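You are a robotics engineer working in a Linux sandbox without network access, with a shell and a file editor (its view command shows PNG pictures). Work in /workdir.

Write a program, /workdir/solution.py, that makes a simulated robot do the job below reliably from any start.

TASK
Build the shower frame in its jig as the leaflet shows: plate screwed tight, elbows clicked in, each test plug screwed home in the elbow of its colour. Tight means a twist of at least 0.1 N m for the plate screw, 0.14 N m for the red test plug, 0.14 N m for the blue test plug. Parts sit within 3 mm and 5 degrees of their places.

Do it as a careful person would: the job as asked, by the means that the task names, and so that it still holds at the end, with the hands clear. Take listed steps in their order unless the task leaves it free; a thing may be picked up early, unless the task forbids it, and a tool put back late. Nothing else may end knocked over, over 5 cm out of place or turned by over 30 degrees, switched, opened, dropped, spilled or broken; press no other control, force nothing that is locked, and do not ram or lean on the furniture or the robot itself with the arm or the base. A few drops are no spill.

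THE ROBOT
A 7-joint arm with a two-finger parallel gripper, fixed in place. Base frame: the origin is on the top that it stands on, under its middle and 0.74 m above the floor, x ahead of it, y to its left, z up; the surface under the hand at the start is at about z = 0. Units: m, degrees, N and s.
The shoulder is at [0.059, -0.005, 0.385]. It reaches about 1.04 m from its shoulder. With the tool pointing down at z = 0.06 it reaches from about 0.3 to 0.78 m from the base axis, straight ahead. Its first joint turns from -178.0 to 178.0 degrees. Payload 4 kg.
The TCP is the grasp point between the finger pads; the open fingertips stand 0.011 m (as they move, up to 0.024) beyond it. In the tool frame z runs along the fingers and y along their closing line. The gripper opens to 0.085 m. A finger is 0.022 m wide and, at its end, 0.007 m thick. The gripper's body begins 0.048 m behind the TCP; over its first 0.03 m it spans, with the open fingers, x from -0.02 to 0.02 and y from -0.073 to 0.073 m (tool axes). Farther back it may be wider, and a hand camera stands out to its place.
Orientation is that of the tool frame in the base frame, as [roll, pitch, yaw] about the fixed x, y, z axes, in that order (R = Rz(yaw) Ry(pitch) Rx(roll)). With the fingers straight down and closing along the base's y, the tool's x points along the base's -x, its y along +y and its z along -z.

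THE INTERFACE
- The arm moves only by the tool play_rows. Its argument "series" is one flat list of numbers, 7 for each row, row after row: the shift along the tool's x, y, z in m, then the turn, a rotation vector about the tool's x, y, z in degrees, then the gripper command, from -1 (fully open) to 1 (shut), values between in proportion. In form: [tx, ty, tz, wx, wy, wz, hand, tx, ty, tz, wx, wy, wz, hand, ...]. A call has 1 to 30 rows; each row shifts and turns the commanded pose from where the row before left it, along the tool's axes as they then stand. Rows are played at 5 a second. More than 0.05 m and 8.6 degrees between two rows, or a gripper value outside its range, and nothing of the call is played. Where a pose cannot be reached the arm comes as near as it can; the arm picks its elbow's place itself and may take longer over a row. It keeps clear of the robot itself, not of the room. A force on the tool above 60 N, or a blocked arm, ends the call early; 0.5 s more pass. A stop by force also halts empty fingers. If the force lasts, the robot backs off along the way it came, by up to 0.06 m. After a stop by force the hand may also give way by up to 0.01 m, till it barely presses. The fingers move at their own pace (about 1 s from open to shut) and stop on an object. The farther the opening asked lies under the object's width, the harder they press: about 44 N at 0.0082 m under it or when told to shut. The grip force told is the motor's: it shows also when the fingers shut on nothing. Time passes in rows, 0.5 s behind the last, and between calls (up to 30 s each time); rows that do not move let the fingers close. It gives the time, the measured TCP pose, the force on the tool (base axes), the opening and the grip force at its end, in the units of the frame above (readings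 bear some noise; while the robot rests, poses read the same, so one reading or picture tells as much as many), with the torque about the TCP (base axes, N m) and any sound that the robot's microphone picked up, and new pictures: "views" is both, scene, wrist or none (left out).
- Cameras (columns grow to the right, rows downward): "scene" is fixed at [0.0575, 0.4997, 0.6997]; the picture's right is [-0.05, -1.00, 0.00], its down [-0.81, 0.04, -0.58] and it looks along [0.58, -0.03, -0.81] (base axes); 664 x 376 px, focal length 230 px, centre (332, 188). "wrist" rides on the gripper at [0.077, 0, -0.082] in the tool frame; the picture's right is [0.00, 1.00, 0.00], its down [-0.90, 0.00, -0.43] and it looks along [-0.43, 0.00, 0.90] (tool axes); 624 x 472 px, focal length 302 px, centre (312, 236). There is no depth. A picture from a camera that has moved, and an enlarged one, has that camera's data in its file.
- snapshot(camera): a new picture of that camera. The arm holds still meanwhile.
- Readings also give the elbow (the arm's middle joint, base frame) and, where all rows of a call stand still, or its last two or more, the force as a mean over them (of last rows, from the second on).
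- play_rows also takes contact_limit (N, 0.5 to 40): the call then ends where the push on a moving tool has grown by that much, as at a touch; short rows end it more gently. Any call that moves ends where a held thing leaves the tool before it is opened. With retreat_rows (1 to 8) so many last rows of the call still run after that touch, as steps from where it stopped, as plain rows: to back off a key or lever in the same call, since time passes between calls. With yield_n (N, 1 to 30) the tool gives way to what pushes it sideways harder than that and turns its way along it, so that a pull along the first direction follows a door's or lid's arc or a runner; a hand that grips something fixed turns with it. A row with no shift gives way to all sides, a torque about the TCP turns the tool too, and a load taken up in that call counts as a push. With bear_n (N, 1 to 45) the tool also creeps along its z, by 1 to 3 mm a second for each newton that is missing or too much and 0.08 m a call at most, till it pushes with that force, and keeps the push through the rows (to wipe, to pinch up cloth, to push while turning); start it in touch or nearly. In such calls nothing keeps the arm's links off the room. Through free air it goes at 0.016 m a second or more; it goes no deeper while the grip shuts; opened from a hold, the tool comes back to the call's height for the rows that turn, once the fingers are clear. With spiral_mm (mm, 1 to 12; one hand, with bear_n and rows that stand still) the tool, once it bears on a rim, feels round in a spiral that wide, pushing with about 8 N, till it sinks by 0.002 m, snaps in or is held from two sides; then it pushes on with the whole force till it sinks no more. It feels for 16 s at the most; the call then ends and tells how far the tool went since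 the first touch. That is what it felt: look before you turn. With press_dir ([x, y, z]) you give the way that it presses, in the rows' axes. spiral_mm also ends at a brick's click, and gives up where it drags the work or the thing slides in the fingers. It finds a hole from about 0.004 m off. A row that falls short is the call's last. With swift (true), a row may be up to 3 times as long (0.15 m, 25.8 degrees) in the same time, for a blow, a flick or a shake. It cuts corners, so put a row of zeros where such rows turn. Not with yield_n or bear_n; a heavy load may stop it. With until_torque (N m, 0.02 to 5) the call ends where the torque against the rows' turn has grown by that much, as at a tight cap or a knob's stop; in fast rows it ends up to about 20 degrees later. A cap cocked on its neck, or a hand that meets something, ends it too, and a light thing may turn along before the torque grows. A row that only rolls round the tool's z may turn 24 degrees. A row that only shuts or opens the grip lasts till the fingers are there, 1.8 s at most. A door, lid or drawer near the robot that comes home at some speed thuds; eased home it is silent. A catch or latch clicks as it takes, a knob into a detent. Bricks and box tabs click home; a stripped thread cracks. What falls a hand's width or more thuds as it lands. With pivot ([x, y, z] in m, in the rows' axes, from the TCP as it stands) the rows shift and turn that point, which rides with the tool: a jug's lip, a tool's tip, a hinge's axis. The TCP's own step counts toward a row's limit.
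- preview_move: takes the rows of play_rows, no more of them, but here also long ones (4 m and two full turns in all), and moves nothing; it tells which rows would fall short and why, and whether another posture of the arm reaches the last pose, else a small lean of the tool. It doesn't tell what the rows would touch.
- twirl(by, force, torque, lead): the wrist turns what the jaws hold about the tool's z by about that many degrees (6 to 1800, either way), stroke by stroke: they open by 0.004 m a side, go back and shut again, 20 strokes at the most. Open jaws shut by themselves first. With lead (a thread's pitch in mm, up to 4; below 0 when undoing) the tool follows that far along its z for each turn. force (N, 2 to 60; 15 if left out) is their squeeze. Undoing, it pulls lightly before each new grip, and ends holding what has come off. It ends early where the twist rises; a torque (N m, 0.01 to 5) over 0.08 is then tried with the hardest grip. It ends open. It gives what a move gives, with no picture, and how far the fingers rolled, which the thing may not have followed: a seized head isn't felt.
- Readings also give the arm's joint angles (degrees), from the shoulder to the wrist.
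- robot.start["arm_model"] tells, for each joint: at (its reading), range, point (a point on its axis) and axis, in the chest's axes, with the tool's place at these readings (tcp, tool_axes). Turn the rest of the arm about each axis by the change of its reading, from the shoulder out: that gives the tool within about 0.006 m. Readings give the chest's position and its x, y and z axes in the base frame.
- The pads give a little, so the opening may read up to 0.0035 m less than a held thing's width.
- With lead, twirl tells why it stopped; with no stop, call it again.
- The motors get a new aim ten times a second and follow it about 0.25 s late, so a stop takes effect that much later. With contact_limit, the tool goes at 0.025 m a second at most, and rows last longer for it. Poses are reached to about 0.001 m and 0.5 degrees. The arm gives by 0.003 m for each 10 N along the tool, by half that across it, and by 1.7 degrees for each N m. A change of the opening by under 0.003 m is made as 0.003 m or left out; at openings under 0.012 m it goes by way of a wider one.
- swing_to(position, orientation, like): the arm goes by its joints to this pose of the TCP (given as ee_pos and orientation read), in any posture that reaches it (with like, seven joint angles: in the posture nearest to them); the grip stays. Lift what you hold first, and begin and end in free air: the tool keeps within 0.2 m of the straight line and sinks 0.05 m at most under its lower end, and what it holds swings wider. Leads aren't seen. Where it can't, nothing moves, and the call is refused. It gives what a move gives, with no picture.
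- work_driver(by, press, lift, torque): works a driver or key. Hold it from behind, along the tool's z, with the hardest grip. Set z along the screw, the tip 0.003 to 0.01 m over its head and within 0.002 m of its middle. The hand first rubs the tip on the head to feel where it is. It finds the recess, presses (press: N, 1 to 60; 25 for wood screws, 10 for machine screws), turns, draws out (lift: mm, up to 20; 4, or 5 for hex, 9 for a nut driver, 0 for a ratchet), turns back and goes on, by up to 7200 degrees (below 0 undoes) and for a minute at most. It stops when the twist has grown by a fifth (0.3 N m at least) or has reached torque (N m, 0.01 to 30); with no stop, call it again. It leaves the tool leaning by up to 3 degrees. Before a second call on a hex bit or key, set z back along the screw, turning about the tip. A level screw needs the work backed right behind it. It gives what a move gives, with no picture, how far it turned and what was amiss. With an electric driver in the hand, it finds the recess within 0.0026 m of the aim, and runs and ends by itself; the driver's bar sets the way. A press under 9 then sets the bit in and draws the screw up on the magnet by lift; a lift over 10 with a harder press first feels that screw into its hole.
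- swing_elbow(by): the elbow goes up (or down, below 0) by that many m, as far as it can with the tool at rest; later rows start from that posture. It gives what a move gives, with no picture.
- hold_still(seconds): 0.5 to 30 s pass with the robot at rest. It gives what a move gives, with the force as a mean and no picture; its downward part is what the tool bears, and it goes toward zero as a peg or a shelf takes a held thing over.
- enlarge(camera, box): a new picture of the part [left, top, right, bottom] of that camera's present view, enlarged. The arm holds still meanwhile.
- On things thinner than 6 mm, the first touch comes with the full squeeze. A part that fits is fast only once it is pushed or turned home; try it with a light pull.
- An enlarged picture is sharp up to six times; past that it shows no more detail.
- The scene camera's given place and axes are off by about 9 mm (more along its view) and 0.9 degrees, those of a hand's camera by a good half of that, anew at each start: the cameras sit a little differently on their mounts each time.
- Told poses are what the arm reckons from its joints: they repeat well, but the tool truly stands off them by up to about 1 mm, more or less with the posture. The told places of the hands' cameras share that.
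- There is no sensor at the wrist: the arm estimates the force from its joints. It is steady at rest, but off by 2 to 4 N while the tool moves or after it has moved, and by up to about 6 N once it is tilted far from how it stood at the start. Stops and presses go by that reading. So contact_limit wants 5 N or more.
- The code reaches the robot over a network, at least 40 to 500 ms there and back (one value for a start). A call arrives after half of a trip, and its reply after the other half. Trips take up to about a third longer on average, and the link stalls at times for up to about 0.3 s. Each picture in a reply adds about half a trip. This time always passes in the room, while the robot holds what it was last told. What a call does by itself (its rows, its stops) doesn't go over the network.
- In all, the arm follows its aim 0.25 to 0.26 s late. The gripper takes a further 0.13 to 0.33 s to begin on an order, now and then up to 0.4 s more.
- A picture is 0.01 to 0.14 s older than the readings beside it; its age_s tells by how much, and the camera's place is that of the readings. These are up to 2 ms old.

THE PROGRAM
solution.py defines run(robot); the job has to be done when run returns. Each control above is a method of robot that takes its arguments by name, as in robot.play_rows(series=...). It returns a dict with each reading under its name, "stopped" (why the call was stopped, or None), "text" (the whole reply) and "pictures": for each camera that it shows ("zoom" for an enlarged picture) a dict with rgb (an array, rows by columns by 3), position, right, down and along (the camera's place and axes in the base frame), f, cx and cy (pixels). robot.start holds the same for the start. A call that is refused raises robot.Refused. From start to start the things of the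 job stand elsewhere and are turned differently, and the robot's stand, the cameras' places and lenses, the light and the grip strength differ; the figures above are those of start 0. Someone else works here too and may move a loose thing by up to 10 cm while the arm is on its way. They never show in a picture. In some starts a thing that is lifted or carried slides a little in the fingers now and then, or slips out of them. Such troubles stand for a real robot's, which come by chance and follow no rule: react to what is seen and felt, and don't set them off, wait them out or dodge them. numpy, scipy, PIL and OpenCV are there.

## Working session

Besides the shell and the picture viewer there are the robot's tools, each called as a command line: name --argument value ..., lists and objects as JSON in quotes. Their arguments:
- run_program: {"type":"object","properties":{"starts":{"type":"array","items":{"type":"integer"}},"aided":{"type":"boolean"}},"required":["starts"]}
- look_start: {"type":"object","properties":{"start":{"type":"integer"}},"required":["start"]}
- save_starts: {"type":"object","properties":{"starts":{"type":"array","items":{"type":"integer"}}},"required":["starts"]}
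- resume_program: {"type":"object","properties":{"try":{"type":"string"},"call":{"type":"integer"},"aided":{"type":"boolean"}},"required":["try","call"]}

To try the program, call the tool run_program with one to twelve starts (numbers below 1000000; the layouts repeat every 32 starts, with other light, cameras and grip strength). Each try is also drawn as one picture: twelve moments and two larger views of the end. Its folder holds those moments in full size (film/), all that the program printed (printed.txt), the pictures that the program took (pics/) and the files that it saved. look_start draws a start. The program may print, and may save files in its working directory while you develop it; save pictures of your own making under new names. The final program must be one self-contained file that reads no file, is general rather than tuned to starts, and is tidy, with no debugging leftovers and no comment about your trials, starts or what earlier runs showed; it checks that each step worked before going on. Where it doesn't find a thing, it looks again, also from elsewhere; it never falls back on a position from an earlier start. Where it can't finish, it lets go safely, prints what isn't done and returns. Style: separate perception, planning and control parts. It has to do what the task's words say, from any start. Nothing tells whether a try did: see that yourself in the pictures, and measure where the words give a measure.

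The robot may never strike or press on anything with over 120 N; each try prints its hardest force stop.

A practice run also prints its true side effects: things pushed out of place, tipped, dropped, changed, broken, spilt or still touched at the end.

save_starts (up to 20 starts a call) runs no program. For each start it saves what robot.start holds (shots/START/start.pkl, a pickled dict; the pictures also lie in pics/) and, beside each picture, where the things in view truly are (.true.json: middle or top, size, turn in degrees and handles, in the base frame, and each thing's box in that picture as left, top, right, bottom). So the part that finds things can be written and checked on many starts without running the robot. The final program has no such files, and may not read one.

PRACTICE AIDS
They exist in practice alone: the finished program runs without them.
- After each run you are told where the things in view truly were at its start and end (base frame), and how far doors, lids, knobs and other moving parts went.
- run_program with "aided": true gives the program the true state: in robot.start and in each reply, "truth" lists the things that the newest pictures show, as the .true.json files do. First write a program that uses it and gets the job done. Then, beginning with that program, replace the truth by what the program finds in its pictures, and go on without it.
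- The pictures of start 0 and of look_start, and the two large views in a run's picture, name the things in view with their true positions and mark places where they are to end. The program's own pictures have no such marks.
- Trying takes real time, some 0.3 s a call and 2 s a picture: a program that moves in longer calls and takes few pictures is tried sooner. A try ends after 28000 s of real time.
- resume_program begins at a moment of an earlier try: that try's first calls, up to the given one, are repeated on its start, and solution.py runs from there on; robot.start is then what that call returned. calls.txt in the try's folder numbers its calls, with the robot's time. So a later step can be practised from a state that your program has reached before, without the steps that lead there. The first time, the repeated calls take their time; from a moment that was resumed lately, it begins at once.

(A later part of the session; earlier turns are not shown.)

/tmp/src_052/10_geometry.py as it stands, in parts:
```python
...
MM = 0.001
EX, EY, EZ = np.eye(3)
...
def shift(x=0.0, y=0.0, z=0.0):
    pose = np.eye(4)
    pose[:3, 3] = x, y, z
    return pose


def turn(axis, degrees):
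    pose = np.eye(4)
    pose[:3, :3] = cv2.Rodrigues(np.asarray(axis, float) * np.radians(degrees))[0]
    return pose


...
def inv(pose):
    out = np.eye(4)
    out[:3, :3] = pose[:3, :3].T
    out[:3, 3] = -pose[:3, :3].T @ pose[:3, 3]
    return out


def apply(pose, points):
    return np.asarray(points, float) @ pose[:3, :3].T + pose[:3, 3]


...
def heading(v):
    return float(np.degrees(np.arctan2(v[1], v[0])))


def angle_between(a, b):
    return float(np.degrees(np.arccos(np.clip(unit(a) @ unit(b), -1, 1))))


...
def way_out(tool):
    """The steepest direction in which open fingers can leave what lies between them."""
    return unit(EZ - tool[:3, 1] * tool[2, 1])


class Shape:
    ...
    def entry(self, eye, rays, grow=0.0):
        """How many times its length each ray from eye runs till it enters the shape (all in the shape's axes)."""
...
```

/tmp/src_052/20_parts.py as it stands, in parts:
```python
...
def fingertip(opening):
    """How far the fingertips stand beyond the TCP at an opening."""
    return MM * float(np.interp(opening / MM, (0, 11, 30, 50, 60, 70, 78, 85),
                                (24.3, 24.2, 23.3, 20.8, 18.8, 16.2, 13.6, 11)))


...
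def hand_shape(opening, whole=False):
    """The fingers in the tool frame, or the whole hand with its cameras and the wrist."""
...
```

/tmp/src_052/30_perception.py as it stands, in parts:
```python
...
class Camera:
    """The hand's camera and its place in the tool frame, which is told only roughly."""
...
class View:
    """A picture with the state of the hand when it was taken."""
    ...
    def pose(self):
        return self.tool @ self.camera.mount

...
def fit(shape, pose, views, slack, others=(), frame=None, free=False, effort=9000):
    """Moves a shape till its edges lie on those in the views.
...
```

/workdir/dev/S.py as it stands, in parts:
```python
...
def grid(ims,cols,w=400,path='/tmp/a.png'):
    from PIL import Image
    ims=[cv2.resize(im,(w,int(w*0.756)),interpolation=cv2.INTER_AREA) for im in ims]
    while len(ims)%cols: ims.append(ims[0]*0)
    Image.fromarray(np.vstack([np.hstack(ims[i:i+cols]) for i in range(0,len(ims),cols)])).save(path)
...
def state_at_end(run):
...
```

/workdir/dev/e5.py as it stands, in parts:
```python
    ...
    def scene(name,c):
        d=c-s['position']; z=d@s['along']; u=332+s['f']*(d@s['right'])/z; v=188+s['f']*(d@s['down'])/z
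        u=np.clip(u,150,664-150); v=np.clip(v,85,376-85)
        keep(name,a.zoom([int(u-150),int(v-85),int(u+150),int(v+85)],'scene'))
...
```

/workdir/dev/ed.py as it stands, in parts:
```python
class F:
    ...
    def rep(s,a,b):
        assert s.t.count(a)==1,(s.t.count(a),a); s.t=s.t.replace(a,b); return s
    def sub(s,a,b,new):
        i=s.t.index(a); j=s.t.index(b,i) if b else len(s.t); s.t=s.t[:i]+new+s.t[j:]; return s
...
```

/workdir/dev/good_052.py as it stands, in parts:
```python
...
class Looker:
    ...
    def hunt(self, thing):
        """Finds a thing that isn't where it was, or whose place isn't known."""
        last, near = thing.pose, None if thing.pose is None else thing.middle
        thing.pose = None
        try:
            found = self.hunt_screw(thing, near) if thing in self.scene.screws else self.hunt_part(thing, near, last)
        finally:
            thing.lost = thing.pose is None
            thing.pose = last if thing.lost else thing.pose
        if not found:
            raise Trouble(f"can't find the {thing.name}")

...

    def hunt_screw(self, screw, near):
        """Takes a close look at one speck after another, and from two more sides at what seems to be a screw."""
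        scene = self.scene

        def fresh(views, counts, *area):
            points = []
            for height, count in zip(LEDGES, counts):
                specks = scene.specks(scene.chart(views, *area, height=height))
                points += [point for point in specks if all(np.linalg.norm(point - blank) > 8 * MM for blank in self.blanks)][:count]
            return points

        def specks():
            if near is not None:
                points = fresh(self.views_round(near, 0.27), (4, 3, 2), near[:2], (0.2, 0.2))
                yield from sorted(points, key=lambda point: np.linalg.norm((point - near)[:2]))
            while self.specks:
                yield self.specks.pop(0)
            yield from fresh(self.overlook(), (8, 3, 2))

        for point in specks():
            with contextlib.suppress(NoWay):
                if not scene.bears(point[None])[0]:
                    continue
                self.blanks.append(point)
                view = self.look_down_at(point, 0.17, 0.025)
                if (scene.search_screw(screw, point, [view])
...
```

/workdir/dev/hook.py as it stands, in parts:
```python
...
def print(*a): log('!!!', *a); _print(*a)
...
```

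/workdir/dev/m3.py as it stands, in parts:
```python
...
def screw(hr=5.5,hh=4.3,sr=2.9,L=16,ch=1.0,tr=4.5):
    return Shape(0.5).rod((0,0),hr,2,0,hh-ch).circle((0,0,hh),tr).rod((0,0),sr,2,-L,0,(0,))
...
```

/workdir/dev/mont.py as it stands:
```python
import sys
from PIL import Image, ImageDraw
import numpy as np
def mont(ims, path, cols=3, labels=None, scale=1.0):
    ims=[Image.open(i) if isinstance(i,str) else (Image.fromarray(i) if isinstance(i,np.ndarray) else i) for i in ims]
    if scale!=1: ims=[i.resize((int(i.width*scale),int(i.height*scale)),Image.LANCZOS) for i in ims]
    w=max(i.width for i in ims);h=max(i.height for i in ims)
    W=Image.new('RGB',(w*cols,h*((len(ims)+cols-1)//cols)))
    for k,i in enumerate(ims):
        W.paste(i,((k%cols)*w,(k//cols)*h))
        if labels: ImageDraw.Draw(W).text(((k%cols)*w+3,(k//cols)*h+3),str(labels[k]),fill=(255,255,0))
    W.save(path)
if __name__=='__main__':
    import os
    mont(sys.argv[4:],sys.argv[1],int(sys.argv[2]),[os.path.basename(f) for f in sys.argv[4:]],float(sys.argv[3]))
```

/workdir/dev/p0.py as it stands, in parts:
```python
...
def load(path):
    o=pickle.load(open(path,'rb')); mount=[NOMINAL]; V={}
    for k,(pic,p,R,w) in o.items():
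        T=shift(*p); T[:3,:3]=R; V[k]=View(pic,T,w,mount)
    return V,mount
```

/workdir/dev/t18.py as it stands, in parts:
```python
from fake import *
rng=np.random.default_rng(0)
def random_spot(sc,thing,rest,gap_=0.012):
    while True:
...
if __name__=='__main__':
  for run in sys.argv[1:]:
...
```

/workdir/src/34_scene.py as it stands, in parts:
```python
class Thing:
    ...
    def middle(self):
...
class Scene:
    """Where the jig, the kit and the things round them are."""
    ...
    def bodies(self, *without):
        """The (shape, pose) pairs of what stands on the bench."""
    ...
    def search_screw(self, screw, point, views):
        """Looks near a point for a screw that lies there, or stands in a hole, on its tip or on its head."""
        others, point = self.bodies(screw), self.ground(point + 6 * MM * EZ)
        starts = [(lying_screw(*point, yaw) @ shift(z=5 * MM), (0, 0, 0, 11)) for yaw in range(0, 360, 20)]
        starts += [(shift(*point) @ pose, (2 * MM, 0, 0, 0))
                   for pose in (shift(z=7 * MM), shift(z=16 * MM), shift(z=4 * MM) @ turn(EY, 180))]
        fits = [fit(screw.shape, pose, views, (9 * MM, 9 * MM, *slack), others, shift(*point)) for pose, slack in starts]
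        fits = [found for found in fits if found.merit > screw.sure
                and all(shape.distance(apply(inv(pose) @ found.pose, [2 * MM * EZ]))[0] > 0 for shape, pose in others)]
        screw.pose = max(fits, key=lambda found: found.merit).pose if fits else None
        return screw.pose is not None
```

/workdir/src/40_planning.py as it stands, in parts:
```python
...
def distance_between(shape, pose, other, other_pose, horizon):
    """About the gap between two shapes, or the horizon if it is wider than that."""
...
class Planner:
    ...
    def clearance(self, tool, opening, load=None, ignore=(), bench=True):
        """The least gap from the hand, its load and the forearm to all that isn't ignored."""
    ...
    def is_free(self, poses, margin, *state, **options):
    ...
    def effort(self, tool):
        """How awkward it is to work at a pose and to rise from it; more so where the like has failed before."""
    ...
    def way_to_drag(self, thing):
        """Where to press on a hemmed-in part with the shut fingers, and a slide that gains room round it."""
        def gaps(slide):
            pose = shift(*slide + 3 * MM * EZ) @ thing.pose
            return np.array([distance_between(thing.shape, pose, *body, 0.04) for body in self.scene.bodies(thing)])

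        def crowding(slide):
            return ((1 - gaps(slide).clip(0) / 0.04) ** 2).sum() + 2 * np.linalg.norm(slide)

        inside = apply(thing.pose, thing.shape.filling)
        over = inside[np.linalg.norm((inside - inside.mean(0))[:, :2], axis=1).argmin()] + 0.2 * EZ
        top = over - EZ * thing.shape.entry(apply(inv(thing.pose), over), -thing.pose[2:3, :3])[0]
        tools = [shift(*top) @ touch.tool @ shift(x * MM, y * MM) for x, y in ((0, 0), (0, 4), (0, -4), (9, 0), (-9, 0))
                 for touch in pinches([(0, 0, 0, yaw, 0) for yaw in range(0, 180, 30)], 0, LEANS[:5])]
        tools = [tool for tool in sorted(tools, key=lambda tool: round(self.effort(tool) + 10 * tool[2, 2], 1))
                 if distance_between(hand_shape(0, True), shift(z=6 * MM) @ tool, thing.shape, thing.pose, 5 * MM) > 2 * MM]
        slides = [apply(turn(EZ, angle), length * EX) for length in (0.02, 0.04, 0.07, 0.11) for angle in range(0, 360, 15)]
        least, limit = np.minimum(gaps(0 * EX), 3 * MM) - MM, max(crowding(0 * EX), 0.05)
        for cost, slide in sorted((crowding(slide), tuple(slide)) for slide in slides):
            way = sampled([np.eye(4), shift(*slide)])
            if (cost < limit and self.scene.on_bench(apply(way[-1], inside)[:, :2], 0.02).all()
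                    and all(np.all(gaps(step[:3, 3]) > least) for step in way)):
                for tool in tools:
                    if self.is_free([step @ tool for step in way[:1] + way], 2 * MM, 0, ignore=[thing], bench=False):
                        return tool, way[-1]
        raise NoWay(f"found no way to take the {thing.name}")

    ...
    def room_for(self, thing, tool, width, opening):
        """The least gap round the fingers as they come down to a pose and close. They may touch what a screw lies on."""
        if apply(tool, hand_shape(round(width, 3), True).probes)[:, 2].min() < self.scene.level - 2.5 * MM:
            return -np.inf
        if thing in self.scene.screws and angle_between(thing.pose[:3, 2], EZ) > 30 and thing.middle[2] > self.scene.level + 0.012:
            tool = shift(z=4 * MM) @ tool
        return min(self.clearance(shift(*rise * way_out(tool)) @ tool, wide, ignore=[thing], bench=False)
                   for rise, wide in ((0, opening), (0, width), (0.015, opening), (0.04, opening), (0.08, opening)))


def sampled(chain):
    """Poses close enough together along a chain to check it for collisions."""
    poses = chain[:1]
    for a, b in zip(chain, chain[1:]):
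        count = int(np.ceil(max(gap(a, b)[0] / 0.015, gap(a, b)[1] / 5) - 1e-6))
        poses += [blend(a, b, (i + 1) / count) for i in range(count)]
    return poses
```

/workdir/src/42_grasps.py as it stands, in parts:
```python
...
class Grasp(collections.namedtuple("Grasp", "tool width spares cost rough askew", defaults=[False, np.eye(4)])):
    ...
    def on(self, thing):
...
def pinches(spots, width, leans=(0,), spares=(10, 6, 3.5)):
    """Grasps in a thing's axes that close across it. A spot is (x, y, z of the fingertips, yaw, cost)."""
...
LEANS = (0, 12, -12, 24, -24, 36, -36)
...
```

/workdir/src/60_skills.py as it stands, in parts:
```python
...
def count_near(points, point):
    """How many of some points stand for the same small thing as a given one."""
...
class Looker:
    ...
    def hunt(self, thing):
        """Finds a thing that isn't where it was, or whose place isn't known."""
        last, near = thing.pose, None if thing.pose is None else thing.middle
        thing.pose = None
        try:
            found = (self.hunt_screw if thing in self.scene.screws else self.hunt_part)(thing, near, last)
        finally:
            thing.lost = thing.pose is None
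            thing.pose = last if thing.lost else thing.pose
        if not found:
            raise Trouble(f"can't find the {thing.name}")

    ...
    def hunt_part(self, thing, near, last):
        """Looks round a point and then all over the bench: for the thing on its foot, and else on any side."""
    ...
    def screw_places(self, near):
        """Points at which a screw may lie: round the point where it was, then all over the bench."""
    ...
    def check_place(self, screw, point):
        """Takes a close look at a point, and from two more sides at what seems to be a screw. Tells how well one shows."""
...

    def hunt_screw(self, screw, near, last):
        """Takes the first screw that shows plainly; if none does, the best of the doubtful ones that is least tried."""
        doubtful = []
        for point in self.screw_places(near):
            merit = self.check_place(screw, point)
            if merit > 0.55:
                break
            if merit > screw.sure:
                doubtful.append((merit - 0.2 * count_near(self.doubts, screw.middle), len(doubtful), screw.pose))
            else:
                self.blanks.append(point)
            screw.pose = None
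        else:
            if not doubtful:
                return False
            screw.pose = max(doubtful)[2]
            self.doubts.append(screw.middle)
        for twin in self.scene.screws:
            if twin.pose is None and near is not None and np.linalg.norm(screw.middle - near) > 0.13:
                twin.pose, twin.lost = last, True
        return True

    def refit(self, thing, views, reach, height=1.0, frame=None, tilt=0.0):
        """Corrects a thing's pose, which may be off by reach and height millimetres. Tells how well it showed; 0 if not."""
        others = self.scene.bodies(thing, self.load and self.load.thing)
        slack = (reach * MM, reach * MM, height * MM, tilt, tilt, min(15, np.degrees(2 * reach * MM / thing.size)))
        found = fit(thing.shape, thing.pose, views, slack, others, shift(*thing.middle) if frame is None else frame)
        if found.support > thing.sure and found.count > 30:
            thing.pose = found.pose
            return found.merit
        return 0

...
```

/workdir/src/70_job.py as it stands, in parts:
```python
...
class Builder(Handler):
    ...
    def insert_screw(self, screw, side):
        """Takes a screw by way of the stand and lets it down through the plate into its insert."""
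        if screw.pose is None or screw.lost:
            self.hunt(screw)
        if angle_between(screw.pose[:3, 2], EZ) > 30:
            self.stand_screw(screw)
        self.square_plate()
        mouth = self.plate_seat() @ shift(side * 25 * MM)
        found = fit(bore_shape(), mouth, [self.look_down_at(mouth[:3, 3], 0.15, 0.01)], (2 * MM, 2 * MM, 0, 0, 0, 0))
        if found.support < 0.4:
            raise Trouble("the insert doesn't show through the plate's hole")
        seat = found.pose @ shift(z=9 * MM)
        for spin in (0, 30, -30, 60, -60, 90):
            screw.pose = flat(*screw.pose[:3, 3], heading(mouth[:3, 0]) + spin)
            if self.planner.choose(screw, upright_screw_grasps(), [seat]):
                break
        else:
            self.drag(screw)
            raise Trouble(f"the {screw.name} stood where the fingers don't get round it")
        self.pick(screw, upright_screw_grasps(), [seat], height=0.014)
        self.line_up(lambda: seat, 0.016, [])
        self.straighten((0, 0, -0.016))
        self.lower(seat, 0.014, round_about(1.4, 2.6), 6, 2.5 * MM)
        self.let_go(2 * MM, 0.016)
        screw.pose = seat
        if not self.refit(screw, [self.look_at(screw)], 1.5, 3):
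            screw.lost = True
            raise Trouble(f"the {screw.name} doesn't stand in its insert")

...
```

```bash
cd /workdir && dev/G 053_start178 1 190 | tail -n +61 | grep -v "stand s\|specks\|truth" | cut -c1-150 | head -80
```

```text
   -> (338.3 221.0 87.8 y-80.81 t79.0)  [0.337, 0.226, 0.085] -174.0 t79; [0.356, 0.24, 0.081] -31.0 t0;
 fit1256 refit second s0.66 n535 (338.0 220.7 86.5 y-80.64 t78.9)
 found (338.0 220.7 86.5 y-80.64 t78.9) middle [336.97 226.65  85.36]
 fit1257 refit second s0.60 n242 (338.0 220.2 86.1 y-81.25 t78.9)
 fit1258 refit second s0.60 n245 (337.7 220.6 86.3 y-81.07 t78.9)
  #663 play_rows 7 {'contact_limit': 6} t1371.5 [333.2, 214.9, 105.3] [179.9, 0.0, 69.1] F[0.8, -2.0, 1.8] w23.6 g0 stopped in row 5: the force on the
  #665 play_rows 5  t1374.6 [331.4, 216.0, 112.5] [-179.5, 0.1, 69.5] F[0.5, -1.3, -3.8] w13.6 g44 stopped in row 5: the held thing left the tool; the
  #667 swing_to 0 {'like': [56, 61, 0, 61, 0, 58, -60]} t1378.2 [334.9, 222.2, 179.4] [-179.3, 0.1, 68.4] F[-0.5, -1.9, -4.7] w13.3 g44 stopped: the h
  #670 play_rows 10 {'contact_limit': 7} t1388.9 [418.0, 527.6, 28.1] [-179.8, -0.1, -4.3] F[-1.4, -3.5, 2.5] w13.3 g44 stopped in row 9: the held thi
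 fit1259 refit second s0.70 n298 (427.1 525.3 9.1 y177.01 t79.0)
 fit1260 refit second s0.73 n305 (427.7 525.6 8.3 y176.88 t79.0)
!!! second : the fingers closed to 13 mm on the second plate screw
 hunt second (427.7 525.6 8.4 y176.88 t79.0)
   -> (426.6 526.1 6.1 y178.09 t79.0)  [0.434, 0.525, 0.007] 85.0 t79; [0.444, 0.506, 0.01] -110.0 t0;
 fit1282 refit second s0.60 n556 (427.8 526.7 8.1 y177.70 t79.7)
 found (427.8 526.7 8.1 y177.70 t79.7) middle [433.89 526.47   7.03]
 fit1284 refit second s0.69 n293 (427.7 526.1 8.6 y177.90 t79.7)
 fit1285 refit second s0.07 n307 (427.1 523.6 8.6 y-179.45 t79.7)
 hunt second (427.7 526.1 8.6 y177.90 t79.7)
   (1 blanks)
   (1 blanks)
   -> (450.8 545.8 6.1 y162.71 t79.0)  [0.458, 0.543, 0.007] 69.0 t79; [0.463, 0.522, 0.01] -124.0 t0;
 fit1349 refit second s0.66 n594 (451.5 545.9 9.3 y163.47 t76.1)
 found (451.5 545.9 9.3 y163.47 t76.1) middle [457.22 544.25   7.83]
 fit1350 refit second s0.73 n292 (451.1 546.1 9.1 y161.65 t76.1)
 fit1351 refit second s0.61 n304 (451.9 545.1 9.3 y162.85 t76.1)
!!! second : the fingers closed to 13 mm on the second plate screw
 hunt second (451.9 545.1 8.5 y162.85 t76.1)
   -> (451.2 545.0 6.1 y164.04 t79.0)  [0.458, 0.542, 0.007] 71.0 t79; [0.464, 0.522, 0.01] -124.0 t0;
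 fit1373 refit second s0.67 n591 (452.0 544.8 9.2 y164.81 t77.1)
 found (452.0 544.8 9.2 y164.81 t77.1) middle [457.81 543.28   7.83]
 fit1375 refit second s0.66 n257 (451.8 544.7 8.9 y163.38 t77.1)
 fit1376 refit second s0.70 n279 (451.9 544.8 8.8 y163.44 t77.1)
 fit1377 weigh second s0.77 n232
  #788 play_rows 10 {'contact_limit': 7} t1647.7 [452.1, 542.6, 28.4] [179.6, 1.9, 22.6] F[0.5, -0.4, -3.2] w12.8 g44 stopped in row 9: the force on t
 fit1378 refit second s0.72 n293 (453.3 541.7 8.8 y-155.94 t78.9)
 fit1379 refit second s0.05 n307 (449.9 542.9 8.8 y-168.63 t78.9)
 hunt second (453.3 541.7 8.8 y-155.94 t78.9)
   (1 blanks)
   (1 blanks)
   -> (465.8 566.8 6.1 y-172.54 t79.0)  [0.472, 0.568, 0.007] 95.0 t79; [0.487, 0.551, 0.01] -98.0 t0;
 fit1443 refit second s0.80 n569 (466.0 567.9 9.3 y-172.33 t78.9)
 found (466.0 567.9 9.3 y-172.33 t78.9) middle [471.94 568.76   8.07]
 fit1444 refit second s0.69 n293 (465.5 567.9 9.3 y-172.43 t78.9)
 fit1445 refit second s0.10 n307 (462.0 569.2 9.3 y-179.20 t78.9)
 hunt second (465.5 567.9 9.3 y-172.43 t78.9)
   (1 blanks)
   (11 blanks)
   (9 blanks)
   -> (260.1 56.9 21.6 y-2.98 t79.0) 
 fit1908 refit second s0.53 n128 (264.5 59.3 21.0 y0.84 t89.5)
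   (1 blanks)
   -> (359.4 189.4 89.2 y180.00 t180.0) 
 fit1951 refit second s0.38 n433 (356.8 191.1 86.4 y-179.44 t168.3)
   (1 blanks)
 found (264.5 59.3 21.0 y0.84 t89.5) middle [258.32  59.49  20.92]
!!! second : found no way to take the second plate screw
 hunt second (264.5 59.3 21.0 y0.84 t89.5)
   (1 blanks)
   (1 blanks)
   -> (227.6 50.0 21.6 y89.98 t79.0) 
 fit2036 refit second s0.42 n252 (225.1 47.3 21.1 y90.25 t82.5)
   (12 blanks)
   (13 blanks)
 found (225.1 47.3 21.1 y90.25 t82.5) middle [225.16  41.18  20.34]
 fit2564 refit second s0.30 n553 (225.4 44.0 20.4 y77.82 t82.5)
 hunt second (225.1 47.3 21.1 y90.25 t82.5)
   (1 blanks)
   (5 blanks)
   -> (329.2 97.4 85.2 y2.93 t79.0) 
 fit2712 refit second s0.32 n384 (329.3 94.1 77.3 y176.11 t108.3)
   (8 blanks)
   (13 blanks)
!!! second : can't find the second plate screw
 hunt second (225.1 47.3 21.1 y90.25 t82.5)
   (1 blanks)
   (14 blanks)
   (13 blanks)
!!! second : can't find the second plate screw
 hunt second (225.1 47.3 21.1 y90.25 t82.5)
```

```bash
cd /workdir && dev/G 053_start181 1 22; echo ------; dev/G 053_start182 1 40; echo -----; dev/G 053_start184 1 22; echo ----; dev/G 053_start195 1 24
```

```text
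!!! second : the second has left the fingers
 hunt second (360.0 -120.6 0.4 y-135.11 t0.1)
   (1 blanks)
  specks h0 v3 [(160, -294), (373, -204), (394, -204), (370, -321), (403, -243)]
  specks h15 v3 [(382, -225), (352, -255), (310, -156), (355, -150), (367, 78)]
  specks h78 v3 [(352, -84), (421, 9), (295, -117), (415, -30), (160, -72)]
   (2 blanks)
   -> (315.9 -157.5 19.9 y180.00 t180.0)  [0.36, -0.12, 0.134] -94.0 t1; [0.386, -0.046, 0.081] 1.0 t0;
 fit565 refit second s0.82 n425 (315.9 -157.3 20.1 y-180.00 t179.3)
  truth  [0.36, -0.12, 0.134] -94.0 t1; [0.386, -0.046, 0.081] 1.0 t0;
 found (315.9 -157.3 20.1 y-180.00 t179.3) middle [ 315.95 -157.36   26.29]
 fit566 refit screw stand s0.84 n227 (367.5 -240.5 -0.8 y45.07 t0.0)
 fit570 refit second s0.64 n329 (315.8 -157.6 20.9 y179.81 t179.3)
!!! second : found no way to take the second plate screw
 hunt second (315.8 -157.6 20.9 y179.81 t179.3)
   -> (315.5 -157.4 19.9 y180.00 t180.0)  [0.36, -0.12, 0.134] -94.0 t1; [0.386, -0.046, 0.081] 1.0 t0;
 fit592 refit second s0.83 n513 (315.9 -157.2 19.8 y-180.00 t179.2)
  truth  [0.36, -0.12, 0.134] -94.0 t1; [0.386, -0.046, 0.081] 1.0 t0;
 found (315.9 -157.2 19.8 y-180.00 t179.2) middle [ 316.   -157.23   25.92]
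 fit593 refit screw stand s0.82 n231 (367.3 -240.9 -0.7 y44.96 t0.0)
 fit597 refit second s0.59 n333 (316.1 -157.6 20.7 y-179.78 t179.2)
!!! second : found no way to take the second plate screw
------
!!! first : the first has left the fingers
 hunt first (435.8 27.4 0.6 y-90.15 t0.3)
   (1 blanks)
  specks h0 v3 [(443, 82), (617, -149), (458, -92), (539, 43), (431, -107)]
  specks h15 v3 [(482, -80), (482, -38), (407, 133), (242, -107), (407, -5)]
  specks h78 v3 [(359, 40), (356, 91), (341, -23), (347, 157), (356, 121)]
   (2 blanks)
   -> (443.9 85.5 6.9 y-115.02 t79.0)  [0.446, 0.079, 0.004] -33.0 t79; [0.44, 0.093, 0.004] -46.0 t79;
 fit307 refit first s0.75 n586 (439.5 86.9 5.5 y-106.72 t78.0)
  truth  [0.446, 0.079, 0.004] -33.0 t79; [0.44, 0.093, 0.004] -46.0 t79;
 found (439.5 86.9 5.5 y-106.72 t78.0) middle [440.66  92.84   4.25]
 fit308 refit screw stand s0.86 n245 (480.9 -59.5 -0.7 y89.95 t0.0)
 fit310 refit first s0.49 n275 (439.7 86.8 5.6 y-106.19 t78.0)
 fit311 refit first s0.57 n276 (439.7 86.8 5.4 y-105.89 t78.0)
  #659 play_rows 7 {'contact_limit': 9} t1545.5 [447.5, 92.1, 34.2] [179.1, 11.1, -10.4] F[0.0, 0.7, 1.0] w27.6 g0 stopped in row 7: the force on the 
!!! first : the fingers met something on their way down to the first plate screw
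 fit312 refit screw stand s0.86 n228 (480.7 -60.1 -0.9 y90.06 t0.0)
 fit314 refit first s0.50 n299 (440.1 87.0 6.0 y-105.77 t78.0)
 fit315 refit first s0.59 n298 (440.2 86.8 5.8 y-105.53 t78.0)
  #676 play_rows 7 {'contact_limit': 6} t1594.0 [448.7, 93.3, 32.7] [178.9, 11.4, 5.0] F[0.3, 1.9, 1.7] w28.8 g0 stopped in row 5: the force on the to
!!! first : the fingers met something on their way down to the first plate screw
 fit316 refit screw stand s0.86 n228 (480.7 -59.7 -0.7 y90.00 t0.0)
 fit318 refit first s0.52 n279 (439.9 86.7 5.7 y-105.70 t78.0)
 fit319 refit first s0.63 n263 (439.8 87.1 5.2 y-107.02 t78.0)
  #692 play_rows 7 {'contact_limit': 9} t1647.9 [449.6, 93.3, 32.2] [179.2, 21.4, 3.4] F[-0.1, 1.8, 2.4] w29.5 g0 stopped in row 7: the force on the t
!!! first : the fingers met something on their way down to the first plate screw
 fit320 refit screw stand s0.87 n228 (480.6 -60.3 -0.5 y89.99 t0.0)
 fit322 refit first s0.52 n268 (439.3 86.8 5.0 y-106.42 t78.0)
 fit323 refit first s0.61 n256 (439.4 86.9 5.2 y-106.51 t78.0)
  #708 play_rows 6 {'contact_limit': 9} t1706.8 [449.0, 95.4, 31.7] [179.6, 11.5, 19.1] F[0.1, 1.0, 4.5] w28.8 g1 stopped in row 6: the force on the t
!!! first : the fingers met something on their way down to the first plate screw
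  truth      [0.446, 0.079, 0.004] -34.0 t79;   [0.44, 0.093, 0.004] -46.0 t79;   
Traceback (most recent call last):
  File "solution.py", line 2736, in run
    if not ok: raise Trouble('GAVE UP ' + name)
               ^^^^^^^^^^^^^^^^^^^^^^^^^^^^^^^^
<run_path>.Trouble: GAVE UP first 

!!! <run_path>.Trouble: GAVE UP first 

-----
!!! first : the first has left the fingers
 hunt first (404.6 -42.6 0.4 y-90.01 t0.1)
   (1 blanks)
  specks h0 v3 [(511, -219), (538, -12), (538, -90), (538, -207), (427, -165)]
  specks h15 v3 [(481, -180), (481, -138), (403, 63), (406, -105), (265, -9)]
  specks h78 v3 [(358, -9), (358, -60), (217, -147), (343, -96), (217, 75)]
   (3 blanks)
   -> (403.8 64.4 21.3 y-75.18 t79.0)  [0.512, -0.222, 0.004] 47.0 t79; [0.402, 0.07, 0.019] 160.0 t79;
 fit363 refit first s0.78 n586 (403.9 64.0 21.0 y-75.20 t79.2)
  truth  [0.512, -0.222, 0.004] 47.0 t79; [0.402, 0.07, 0.019] 160.0 t79;
 found (403.9 64.0 21.0 y-75.20 t79.2) middle [402.37  69.82  19.83]
 fit364 refit screw stand s0.91 n232 (480.4 -160.2 -0.3 y89.93 t0.0)
 fit366 refit first s0.61 n497 (403.7 64.3 20.7 y-75.65 t79.2)
!!! first : found no way to take the first plate screw
 hunt first (403.7 64.3 20.7 y-75.65 t79.2)
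   -> (403.7 63.9 21.3 y-75.33 t79.0)  [0.402, 0.07, 0.019] 160.0 t79;
 fit388 refit first s0.74 n586 (403.8 63.8 21.0 y-75.15 t78.0)
  truth  [0.402, 0.07, 0.019] 160.0 t79;
 found (403.8 63.8 21.0 y-75.15 t78.0) middle [402.25  69.62  19.7 ]
 fit389 refit screw stand s0.92 n228 (480.3 -160.2 -0.7 y90.00 t0.0)
 fit391 refit first s0.59 n498 (403.8 64.0 20.5 y-75.45 t78.0)
!!! first : found no way to take the first plate screw
----
!!! second : the second has left the fingers
 hunt second (376.9 128.1 0.7 y-89.99 t0.1)
   (1 blanks)
  specks h0 v3 [(501, 72), (459, 39), (459, 72), (576, 18), (531, 312)]
  specks h15 v3 [(480, 21), (480, 63), (462, 45), (405, 96), (405, 234)]
  specks h78 v3 [(354, 138), (216, 57), (342, 255), (339, 81), (270, 15)]
   (20 blanks)
  specks h0 v12 [(703, 809), (100, -484), (505, -175), (352, -211), (583, -22)]
  specks h15 v12 [(256, -1), (478, 17), (478, 62), (337, 329), (229, -1)]
  specks h78 v12 [(355, 140), (355, 110), (367, 224), (349, 260), (367, 74)]
   (12 blanks)
  truth  [0.356, 0.191, 0.081] 43.0 t0;
!!! second : can't find the second plate screw
 hunt second (376.9 128.1 0.7 y-89.99 t0.1)
   (1 blanks)
  specks h0 v3 [(459, 66), (528, 99), (459, 39), (528, 114), (528, 327)]
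  specks h15 v3 [(480, 21), (480, 63), (261, 69), (252, -6), (405, 234)]
  specks h78 v3 [(354, 138), (348, 258), (339, 81), (369, 225), (354, 219)]
   (14 blanks)
  specks h0 v12 [(121, -199), (118, -217), (274, -190), (664, 41), (631, 44)]
  specks h15 v12 [(256, -1), (478, 62), (478, 17), (337, 326), (229, -1)]
  specks h78 v12 [(355, 140), (352, 110), (367, 74), (367, 224), (349, 260)]
   (13 blanks)
  truth 
```

```bash
cd /workdir && for p in 038 04 05[013]; do dev/SL "$p" 2>/dev/null | grep screw | cut -c1-200; done
```

```text
167 first plate screw | p6 z51 w21.7 | p6 z51 w21.7 | p6 z32 w21.7 | p7 z25 w21.7 | p1 z25 w10.6 | p5 z37 w0.0  stopped in row 5: the held thing left the tool; the command
172 second plate screw | p6 z28 w20.9 | p7 z24 was | p1 z24 w10.4 | p5 z36 w10.4 | p5 z117 w10.4 | s0 z218 w0.0  heard: thud stopped: the held thing left the tool; the comm
172 second plate screw | p6 z28 w20.9 | p7 z24 was | p1 z24 w10.4 | p5 z36 w10.4 | p5 z118 w10.4 | s0 z223 w0.0  heard: thud stopped: the held thing left the tool; the comm
172 second plate screw | s0 z277 w10.8 |   #426 swing_to REFUSED {'position': [0.4622122479058758, -0.1692511501287263, 0.2793044007901371], 'orientation': [-150.73565996969697, -18.135343100678522, -
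179 second plate screw | p6 z50 w20.4 | p4 z50 w20.4 | p6 z30 w20.4 | p7 z26 was | p1 z28 w9.6 | p5 z30 w0.0  stopped in row 1: the held thing left the tool; the command
180 first plate screw | p7 z25 was | p1 z25 w10.6 | p5 z36 w10.6 | p5 z111 w10.6 | s0 z111 w10.6 | p7 z45 w0.0  stopped in row 7: the held thing left the tool; the command
195 first plate screw | p6 z28 w21.2 | p7 z23 was | p1 z24 w10.4 | p5 z35 w10.4 | p8 z188 w10.4 | s0 z129 w0.0  heard: thud stopped: the held thing left the tool; the comm
196 first plate screw | p5 z50 w10.4 | p5 z118 w10.4 | s0 z244 w10.4 |   #359 swing_to REFUSED {'position': [0.49558439183449154, 0.02684855756702514, 0.2792216437619892], 'orientation': [159.56124818
```

```bash
cd /workdir/dev && grep -n "def state_at_end" -A12 S.py && cat > t54.py <<'E'
from t18 import *
st,sc,pl=state_at_end(sys.argv[1]); t=sc.screws[int(sys.argv[2])]; J=sc.jig.pose
print('screw in jig',apply(inv(J),t.middle)*1e3,heading(t.pose[:3,2])-heading(J[:3,0]),angle_between(t.pose[:3,2],EZ))
t0=time.process_time()
try:
    tool,slide=pl.way_to_drag(t); print('tool',(inv(J)@tool)[:3,2:].T,'slide',J[:3,:3].T@slide[:3,3]*1e3)
except NoWay as e: print(e)
print(time.process_time()-t0)
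inside=apply(t.pose,t.shape.filling); over=inside[np.linalg.norm((inside-inside.mean(0))[:,:2],axis=1).argmin()]+0.2*EZ
top=over-EZ*t.shape.entry(apply(inv(t.pose),over),-t.pose[2:3,:3])[0]; print('top',apply(inv(J),top)*1e3)
R=[]
for touch in pinches([(0,0,0,yaw,0) for yaw in range(0,180,30)],0,LEANS):
  for x,y in ((0,0),(0,4),(0,-4),(9,0),(-9,0)):
    tool=shift(*top)@touch.tool@shift(x*MM,y*MM)
    R.append((round(pl.clearance(tool,0,ignore=[t],bench=False)*1e3,1),round(pl.effort(tool),1),x,y,round(heading(tool[:3,0])-heading(J[:3,0])),round(angle_between(tool[:3,2],-EZ)),round(distance_between(hand_shape(0,True),shift(z=6*MM)@tool,t.shape,t.pose,5*MM)*1e3,1)))
for r in sorted((r for r in R if np.isfinite(r[1])),reverse=True)[:5]: print([float(v) for v in r])
E
OMP_NUM_THREADS=1 python t54.py 053_start181 1;  OMP_NUM_THREADS=1 python t54.py 053_start184 0
```

```text
54:def state_at_end(run):
55-    import re
56-    st,sc,pl=load_state(run,99); by={t.name:t for t in sc.things}
57-    if glob.glob(f'/workdir/runs/{run}*/state99.pkl'): return st,sc,pl
58-    s=open(f'/workdir/runs/{run}/log.txt').read(); s=s[s.rindex('\n==='):]
59-    for n,x,y,z,w,t,m in re.findall(r' hunt ([a-z ]+?) [(FN].*?\n found \((\S+) (\S+) (\S+) y(\S+) t(\S+)\) middle \[(.*?)\]',s,re.S):
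60-        th=by[n]; m=np.array(m.split(),float)*MM; c=np.mean(th.shape.bounds,axis=0)
61-        P=[flat(float(x)*MM,float(y)*MM,float(z)*MM,float(w))@turn(EY,p)@turn(EX,r) for p in range(-40,41,1) for r in range(0,360,2)]
62-        th.pose=min(P,key=lambda p:np.linalg.norm(apply(p,c)-m)*1e3+abs(angle_between(p[:3,2],EZ)-float(t))/2)
63-    return st,sc,pl
screw in jig [  90.43 -102.17   26.64] 150.3196547684056 179.59423352550525
found no way to take the second plate screw
37.07113577
top [  90.4  -102.29   35.69]
[-3.6, 0.0, 9.0, 0.0, 15.0, 36.0, 3.3]
[-4.0, 0.0, 0.0, -4.0, 15.0, 24.0, 5.0]
[-4.8, 0.0, 9.0, 0.0, 15.0, 24.0, 5.0]
[-5.3, 0.0, 0.0, 0.0, 15.0, 24.0, 5.0]
[-5.3, 0.0, 0.0, -4.0, 15.0, 36.0, 3.8]
screw in jig [106.54 105.07  19.4 ] -75.46212806232624 78.41590533741594
found no way to take the first plate screw
29.989736376
top [106.67 103.57  22.54]
[2.7, 0.0, 0.0, 4.0, -30.0, 36.0, 0.5]
[2.4, 0.0, 9.0, 0.0, -30.0, 24.0, 1.3]
[0.5, 0.0, 9.0, 0.0, -30.0, 36.0, -1.0]
[-0.8, 0.0, 9.0, 0.0, 0.0, 36.0, 0.3]
[-0.8, 0.0, 0.0, 0.0, -30.0, 36.0, 1.0]
```

```bash
cd /workdir/dev && grep -n "screw hunt" ../runs/053_start195/log.txt | awk '$5>0.33 && $5<0.37' | head -0; grep "screw hunt.*0.35 0.14 0.08" ../runs/053_start195/log.txt | head -3; cat > t55.py <<'E'
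from S import *
def load_hunt(run,k):
    kind,name,args,vs,mount,poses,level,bc,cols,tr=pickle.load(open(glob.glob(f'/workdir/runs/{run}*/hunt{k:02d}.pkl')[0],'rb'))
    cam=Camera(); cam.mount=mount; sc=Scene(); by={t.name:t for t in sc.things}
    for n,p in poses.items(): by[n].pose=p
    sc.level,sc.bench_colour=level,bc
    return sc,by[name],[View(p,T,w,cam) for p,T,w in vs],args,tr
if __name__=='__main__':
    ims=[]
    for k in sys.argv[2:]:
        sc,t,V,args,tr=load_hunt(sys.argv[1],int(k)); ims.append(V[0].rgb)
        for d in [(0,0),(-10,0),(10,0),(0,10),(0,-10)]:
            ok=sc.search_screw(t,args[0]+np.r_[d,0]*MM,V); print(k,d,ok and (t.middle*1e3,fit(t.shape,t.pose,V,np.zeros(6),sc.bodies(t))[1:])); t.pose=None
    grid(ims,len(ims),500)
E
```

```text
  screw hunt21 [0.35 0.14 0.08]
```

```bash
cd /workdir/dev && OMP_NUM_THREADS=1 python t55.py 053_start195 21
```

```text
21 (0, 0) False
21 (-10, 0) (array([339.95, 137.17,  85.92]), (0.3942021324679285, 201))
21 (10, 0) False
21 (0, 10) False
21 (0, -10) False
```

View /tmp/a.png

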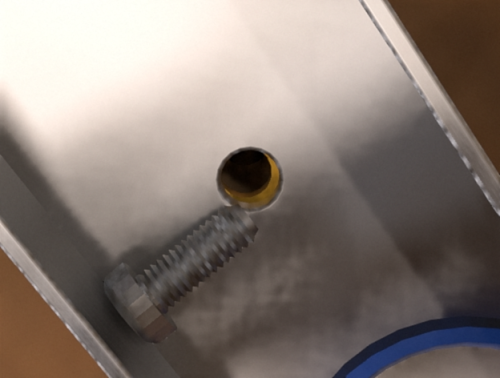

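```bash
cd /workdir/dev && cat > t56.py <<'E'
from t55 import *
import S,os
cases=[]
for d in sorted(glob.glob('/workdir/runs/05[13]*')):
    for f in sorted(glob.glob(d+'/hunt*.pkl')):
        r=pickle.load(open(f,'rb'))
        if r[0]!='screw': continue
        p=r[2][0]; known=[q for n,q in r[5].items() if 'plate screw' in n and n!=r[1] and q is not None]
        T=[np.array(t['centre']) for t in r[9] if t['name']=='plate screw' and t['tilt']>30 and all(np.linalg.norm(q[:3,3]-t['centre'])>0.012 for q in known)]
        T=[c for c in T if np.hypot(*(c-p)[:2])<0.02 and abs(c[2]-p[2])<0.012]
        if T: cases.append((d.split('/')[-1],int(os.path.basename(f)[4:-4]),T[0],np.hypot(*(T[0]-p)[:2])))
print(len(cases),np.round(sorted(c[3]*1e3 for c in cases)))
_f=S.fit
for sl,eff in ((9,9000),(14,9000),(14,25000)):
    S.fit=lambda shape,pose,views,slack,others=(),frame=None: _f(shape,pose,views,(sl*MM,sl*MM,*slack[2:]),others,frame,False,eff)
    t0=time.process_time(); bad=[]
    sel=sorted(cases,key=lambda c:-c[3])[:36]
    for run,k,c,off in sel:
        sc,t,V,args,tr=load_hunt(run,k); ok=sc.search_screw(t,args[0],V)
        if not ok or np.linalg.norm(t.middle-c)>0.004: bad.append((run[2:3]+run[-3:],k,round(off*1e3),bool(ok)))
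    print(sl,eff,f'cpu {(time.process_time()-t0)/len(sel):.1f}',len(bad),bad,flush=True)
E
OMP_NUM_THREADS=1 python t56.py
```

```text
108 [ 0.  0.  0.  0.  0.  0.  1.  1.  1.  1.  1.  1.  1.  1.  1.  2.  2.  2.  2.  2.  2.  2.  2.  2.  2.  3.  3.  3.  3.  3.  3.  3.  3.  3.  3.  3.  3.  3.  3.  3.  3.  3.
  3.  4.  4.  4.  4.  4.  4.  4.  4.  4.  4.  4.  4.  4.  4.  4.  4.  4.  4.  4.  5.  5.  5.  5.  5.  5.  5.  5.  5.  5.  5.  5.  6.  6.  6.  6.  6.  6.  6.  6.  6.  6.
  7.  7.  7.  7.  7.  8.  8.  8.  8.  9.  9. 10. 10. 10. 10. 10. 10. 12. 13. 16. 17. 18. 19. 20.]
9 9000 cpu 0.9 9 [('3178', 112, 20, False), ('3180', 35, 19, False), ('3178', 206, 18, False), ('3178', 84, 17, False), ('1177', 11, 16, False), ('3196', 29, 13, False), ('3195', 21, 10, False), ('3196', 11, 9, False), ('3197', 33, 8, True)]
14 9000 cpu 1.0 8 [('3178', 112, 20, False), ('3180', 35, 19, False), ('3178', 206, 18, False), ('3178', 84, 17, False), ('1177', 11, 16, True), ('3196', 29, 13, False), ('3195', 21, 10, False), ('3197', 33, 8, True)]
14 25000 cpu 1.0 7 [('3178', 112, 20, False), ('3180', 35, 19, False), ('3178', 206, 18, False), ('3178', 84, 17, False), ('1177', 11, 16, False), ('3195', 21, 10, False), ('3197', 33, 8, True)]
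```

```bash
cd /workdir/dev && cat > _e.py <<'E'
from ed import F
with F('src/34_scene.py') as f:
    f.rep("(9 * MM, 9 * MM, *slack), others, shift(*point)) for pose, slack in starts]", "(14 * MM, 14 * MM, *slack), others, shift(*point), effort=25000)\n                for pose, slack in starts]")
with F('src/60_skills.py') as f:
    f.rep("""            found = (self.hunt_screw if thing in self.scene.screws else self.hunt_part)(thing, near, last)
""", """            found = self.hunt_screw(thing, near) if thing in self.scene.screws else self.hunt_part(thing, near, last)
""")
    f.sub('    def hunt_screw(self, screw, near, last):', '    def refit(self', '''    def hunt_screw(self, screw, near):
        """Takes the first screw that shows plainly; if none does, the best of the doubtful ones that is least tried."""
        doubtful = []
        for point in self.screw_places(near):
            merit = self.check_place(screw, point)
            if merit > 0.55:
                return True
            if merit > screw.sure:
                doubtful.append((merit - 0.2 * count_near(self.doubts, screw.middle), len(doubtful), screw.pose))
            else:
                self.blanks.append(point)
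            screw.pose = None
        if doubtful:
            screw.pose = max(doubtful)[2]
            self.doubts.append(screw.middle)
        return bool(doubtful)

''')
with F('src/70_job.py') as f:
    f.rep("""        if screw.pose is None or screw.lost:
            self.hunt(screw)
        if angle_between(screw.pose[:3, 2], EZ) > 30:""", """        for each in self.scene.screws:
            if each.pose is None or each is screw and screw.lost:
                self.hunt(each)
        if angle_between(screw.pose[:3, 2], EZ) > 30:""")
with F('src/40_planning.py') as f:
    f.sub("        tools = [shift(*top) @ touch.tool", "        slides = [", '''        tip = shift(z=fingertip(0))
        tools = [shift(*top) @ touch.tool @ tip @ turn(EX, side) @ shift(x * MM, y * MM) @ inv(tip)
                 for side in (0, 18, -18, 36, -36) for x, y in ((0, 0), (0, 4), (0, -4), (9, 0), (-9, 0))
                 for touch in pinches([(0, 0, 0, yaw, 0) for yaw in range(0, 180, 30)], 0, LEANS)]
        tools = (tool for tool in sorted(tools, key=lambda tool: round(self.effort(tool) + 10 * tool[2, 2], 1))
                 if distance_between(hand_shape(0, True), shift(z=6 * MM) @ tool, thing.shape, thing.pose, 5 * MM) > 2 * MM
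                 and self.is_free([shift(z=0.03) @ tool, tool], 2 * MM, 0, ignore=[thing], bench=False))
        tools = list(itertools.islice(tools, 100))
''')
    f.rep("for step in way[:1] + way], 2 * MM", "for step in way], 2 * MM")
    f.rep('''        """The least gap round the fingers as they come down to a pose and close. They may touch what a screw lies on."""
''', '''        """The least gap round the fingers as they come down to a pose and close.

        They may touch what a screw lies on, but nothing else may be between them.
        """
''')
    f.sub("        if thing in self.scene.screws and angle_between(thing.pose[:3, 2], EZ) > 30 and", "def sampled", '''        states = [(0, opening), (0, width), (0.015, opening), (0.04, opening), (0.08, opening)]
        if thing in self.scene.screws and angle_between(thing.pose[:3, 2], EZ) > 30:
            tool = shift(z=4 * MM * (thing.middle[2] > self.scene.level + 0.012)) @ tool
            states.append((0, width / 3))
        return min(self.clearance(shift(*rise * way_out(tool)) @ tool, wide, ignore=[thing], bench=False) for rise, wide in states)


''')
E
python _e.py;  OMP_NUM_THREADS=1 python t54.py 053_start181 1 | head -4;  OMP_NUM_THREADS=1 python t54.py 053_start184 0 | head -4; grep -n "def fingertip" -A5 ../src/20_parts.py
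```

```text
screw in jig [  90.43 -102.17   26.64] 150.3196547684056 179.59423352550525
found no way to take the second plate screw
5.6254237709999995
top [  90.4  -102.29   35.69]
screw in jig [106.54 105.07  19.4 ] -75.46212806232624 78.41590533741594
tool [[-0.71  0.27 -0.65]
 [ 0.11  0.09  0.05]] slide [ 10.33 -38.64   0.  ]
4.220760038
129:def fingertip(opening):
130-    """How far the fingertips stand beyond the TCP at an opening."""
131-    return MM * float(np.interp(opening / MM, (0, 11, 30, 50, 60, 70, 78, 85),
132-                                (24.3, 24.2, 23.3, 20.8, 18.8, 16.2, 13.6, 11)))
133-
134-
```

```bash
cd /workdir && for r in 180 196 197; do dev/L 053_start$r 10 12 | grep "plate error\|!!!" | cut -c1-80 | tr '\n' ' '; echo; done; dev/L 053_start182 4 5 | grep -v "^  #\| round\|   ->\|guess\|search_any" | sed 's/\(mixer plate\|housed stud\|drilled noggin\|[a-z]* elbow tail\|[a-z]* test plug\|plate screw\|leaflet\) \[[^;]*;//g' | cut -c1-150 | head -60
```

```text
  plate error (0.0004145676350311773,0.4420823155021346)   plate error (0.0004829130805182822,0.4144337004904483)   plate error (0.0005900412174783341,0.42379753849336427)   plate error (0.0003648683799465384,0.43786747697341416) 
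  plate error (0.000515028849591257,0.589478999256533)   plate error (0.0005538769407516892,0.5174746132331006)   plate error (0.0005622756035916213,0.5543975871332972)   plate error (0.00022794017576566604,0.5502769013931512) 
  plate error (0.0016692183269676022,0.3624572066135763)   plate error (0.0003083907787091729,0.011777403385669122)   plate error (0.00045202519830348447,0.12256997119212093)   plate error (0.00011209381574817592,0.12728806631624254)   plate error (0.0003803363581115394,0.1380872615172065) 
=== 4 clip noggin on the studs (call 203,cpu 55)
 fit51 refit clip noggin s0.66 n713 (248.4 280.3 1.0 y-0.16 t0.0) d[ 0.17 -0.87  0.43][0.   0.   0.04]
 fit52 refit clip noggin s0.88 n448 (247.7 281.0 0.2 y-0.26 t0.0) d[-0.69  0.61 -0.8 ][ 0.   0.  -0.1]
 fit53 weigh clip noggin s0.78 n298 d[-0.52  2.37 -0.84][ 4.76 -0.09 -1.72]
!!! clip noggin on the studs: found no free way for the hand
 hunt clip noggin (174.7 317.5 0.1 y9.67 t0.1)
 fit54 merit ? s0.63 n1124 (175.1 317.5 0.6 y9.88 t0.0) d[-0.  0.  0.][ 0.  0. -0.]
 fit55 merit ? s0.28 n1135 (196.1 321.1 0.6 y9.88 t0.0) d[0. 0. 0.][0. 0. 0.]
 fit56 merit ? s0.25 n1121 (153.7 313.8 0.6 y9.88 t0.0) d[-0. -0.  0.][ 0.  0. -0.]
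  truth  clip noggin [0.175,0.317,0.029] 10.0 t0;
 found (175.1 317.5 0.6 y9.88 t0.0) middle [175.09 317.5   29.07]
 fit57 refit clip noggin s0.85 n561 (175.4 316.7 0.6 y9.86 t0.0) d[ 0.2  -0.84  0.04][ 0.    0.   -0.02]
 fit58 refit clip noggin s0.81 n416 (174.8 317.2 0.0 y9.87 t0.0) d[-0.53  0.55 -0.57][0. 0. 0.]
 fit59 weigh clip noggin s0.78 n125 d[-0.04  0.46 -0.  ][-0.1  -0.02 -0.54]
 fit60 weigh clip noggin s0.70 n124 d[0.18 1.04 0.07][-0.21  0.08 -0.72]
 fit61 refit second stud s0.71 n197 (296.9 -68.3 15.3 y179.75 t0.0) d[-0.16 -1.39  0.31][ 0.    0.   -0.28]
 fit62 refit first stud s0.00 n0 (296.7 200.7 14.9 y-0.01 t0.0) d[0. 0. 0.][0. 0. 0.]
!!! clip noggin on the studs: the clip noggin stays 10 mm over its seat
 hunt clip noggin (175.5 317.7 2.8 y9.43 t0.2)
 fit63 merit ? s0.63 n1120 (173.2 315.6 0.6 y10.60 t0.0) d[0. 0. 0.][0. 0. 0.]
 fit64 merit ? s0.25 n1126 (152.0 311.6 0.6 y10.59 t0.0) d[0. 0. 0.][0. 0. 0.]
 fit65 merit ? s0.27 n1139 (194.0 319.4 0.6 y10.60 t0.0) d[-0.  0.  0.][0. 0. 0.]
  truth  clip noggin [0.173,0.315,0.029] 11.0 t0;
 found (173.2 315.6 0.6 y10.60 t0.0) middle [173.19 315.56  29.07]
 fit66 refit clip noggin s0.84 n562 (173.6 315.0 1.0 y10.62 t0.0) d[ 0.26 -0.62  0.38][0.   0.   0.02]
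 fit67 refit clip noggin s0.82 n412 (173.0 315.2 0.1 y10.59 t0.0) d[-0.51  0.29 -0.83][ 0.    0.   -0.03]
 fit68 weigh clip noggin s0.87 n129 d[-0.22 -0.16 -0.16][-0.19 -0.04  0.01]
!!! clip noggin on the studs: the clip noggin has left the fingers
 hunt clip noggin (167.8 345.3 0.6 y13.56 t16.5)
 fit69 merit ? s0.61 n1141 (175.0 338.3 0.6 y13.06 t0.0) d[ 0. -0.  0.][ 0.  0. -0.]
 fit70 merit ? s0.25 n1182 (195.5 343.0 0.6 y13.06 t0.0) d[0. 0. 0.][ 0.  0. -0.]
 fit71 merit ? s0.24 n1149 (151.8 332.9 0.6 y13.07 t0.0) d[0. 0. 0.][0. 0. 0.]
  truth  clip noggin [0.175,0.338,0.029] 13.0 t0;
 found (175.0 338.3 0.6 y13.06 t0.0) middle [174.97 338.27  29.07]
 fit72 refit clip noggin s0.85 n562 (175.5 337.9 0.7 y13.14 t0.0) d[ 0.42 -0.46  0.1 ][0.   0.   0.08]
 fit73 refit clip noggin s0.84 n412 (175.0 338.2 0.2 y13.10 t0.0) d[-0.4   0.4  -0.46][ 0.    0.   -0.04]
 fit74 weigh clip noggin s0.73 n123 d[-0.13  1.27 -0.31][-0.29  0.02 -0.98]
 fit75 weigh clip noggin s0.77 n125 d[ 0.49 -0.04  0.1 ][0.23 0.11 0.02]
 fit76 refit second stud s0.74 n196 (296.3 -68.0 15.6 y179.96 t0.0) d[ 0.66 -0.27  0.27][0.   0.   0.21]
 fit77 refit first stud s0.00 n0 (296.7 200.7 14.9 y-0.01 t0.0) d[0. 0. 0.][0. 0. 0.]
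!!! clip noggin on the studs: the clip noggin stays 25 mm over its seat
!!! clip noggin on the studs: the clip noggin has left the fingers
 hunt clip noggin (146.6 358.6 0.6 y7.84 t50.9)
 fit78 merit ? s0.62 n969 (134.8 524.8 0.6 y6.74 t0.0) d[-0.  0.  0.][ 0.  0. -0.]
 fit79 merit ? s0.17 n1058 (109.5 521.8 0.6 y6.73 t0.0) d[-0.  0.  0.][ 0.  0. -0.]
 fit80 merit ? s0.19 n922 (160.7 527.8 0.6 y6.75 t0.0) d[0. 0. 0.][ 0.  0. -0.]
  truth  clip noggin [0.134,0.525,0.029] 7.0 t0;
 found (134.8 524.8 0.6 y6.74 t0.0) middle [134.79 524.79  29.07]
 fit81 refit clip noggin s0.86 n528 (135.3 525.0 0.3 y6.61 t0.0) d[ 0.56  0.18 -0.23][ 0.    0.   -0.13]
 fit82 refit clip noggin s0.83 n415 (134.9 525.1 0.3 y6.64 t0.0) d[-0.41  0.13 -0.09][0.   0.   0.03]
 fit83 weigh clip noggin s0.82 n127 d[-0.54  1.41 -0.28][-0.54 -0.03 -1.13]
 fit84 weigh clip noggin s0.79 n130 d[ 0.29 -1.62  0.06][0.51 0.09 1.28]
 fit85 refit second stud s0.76 n190 (295.7 -67.6 15.3 y179.73 t0.0) d[ 0.58 -0.43 -0.24][ 0.    0.   -0.24]
 fit86 refit first stud s0.00 n0 (296.7 200.7 14.9 y-0.01 t0.0) d[0. 0. 0.][0. 0. 0.]
 fit87 refit clip noggin s0.75 n1136 (236.8 64.6 47.3 y89.70 t0.3) d[-0.91 -0.5   1.24][ 0.34  0.02 -0.08]
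  truth    clip noggin [0.236,0.065,0.075] 90.0 t0;      leaflet [0.634,0.065,0.133
```

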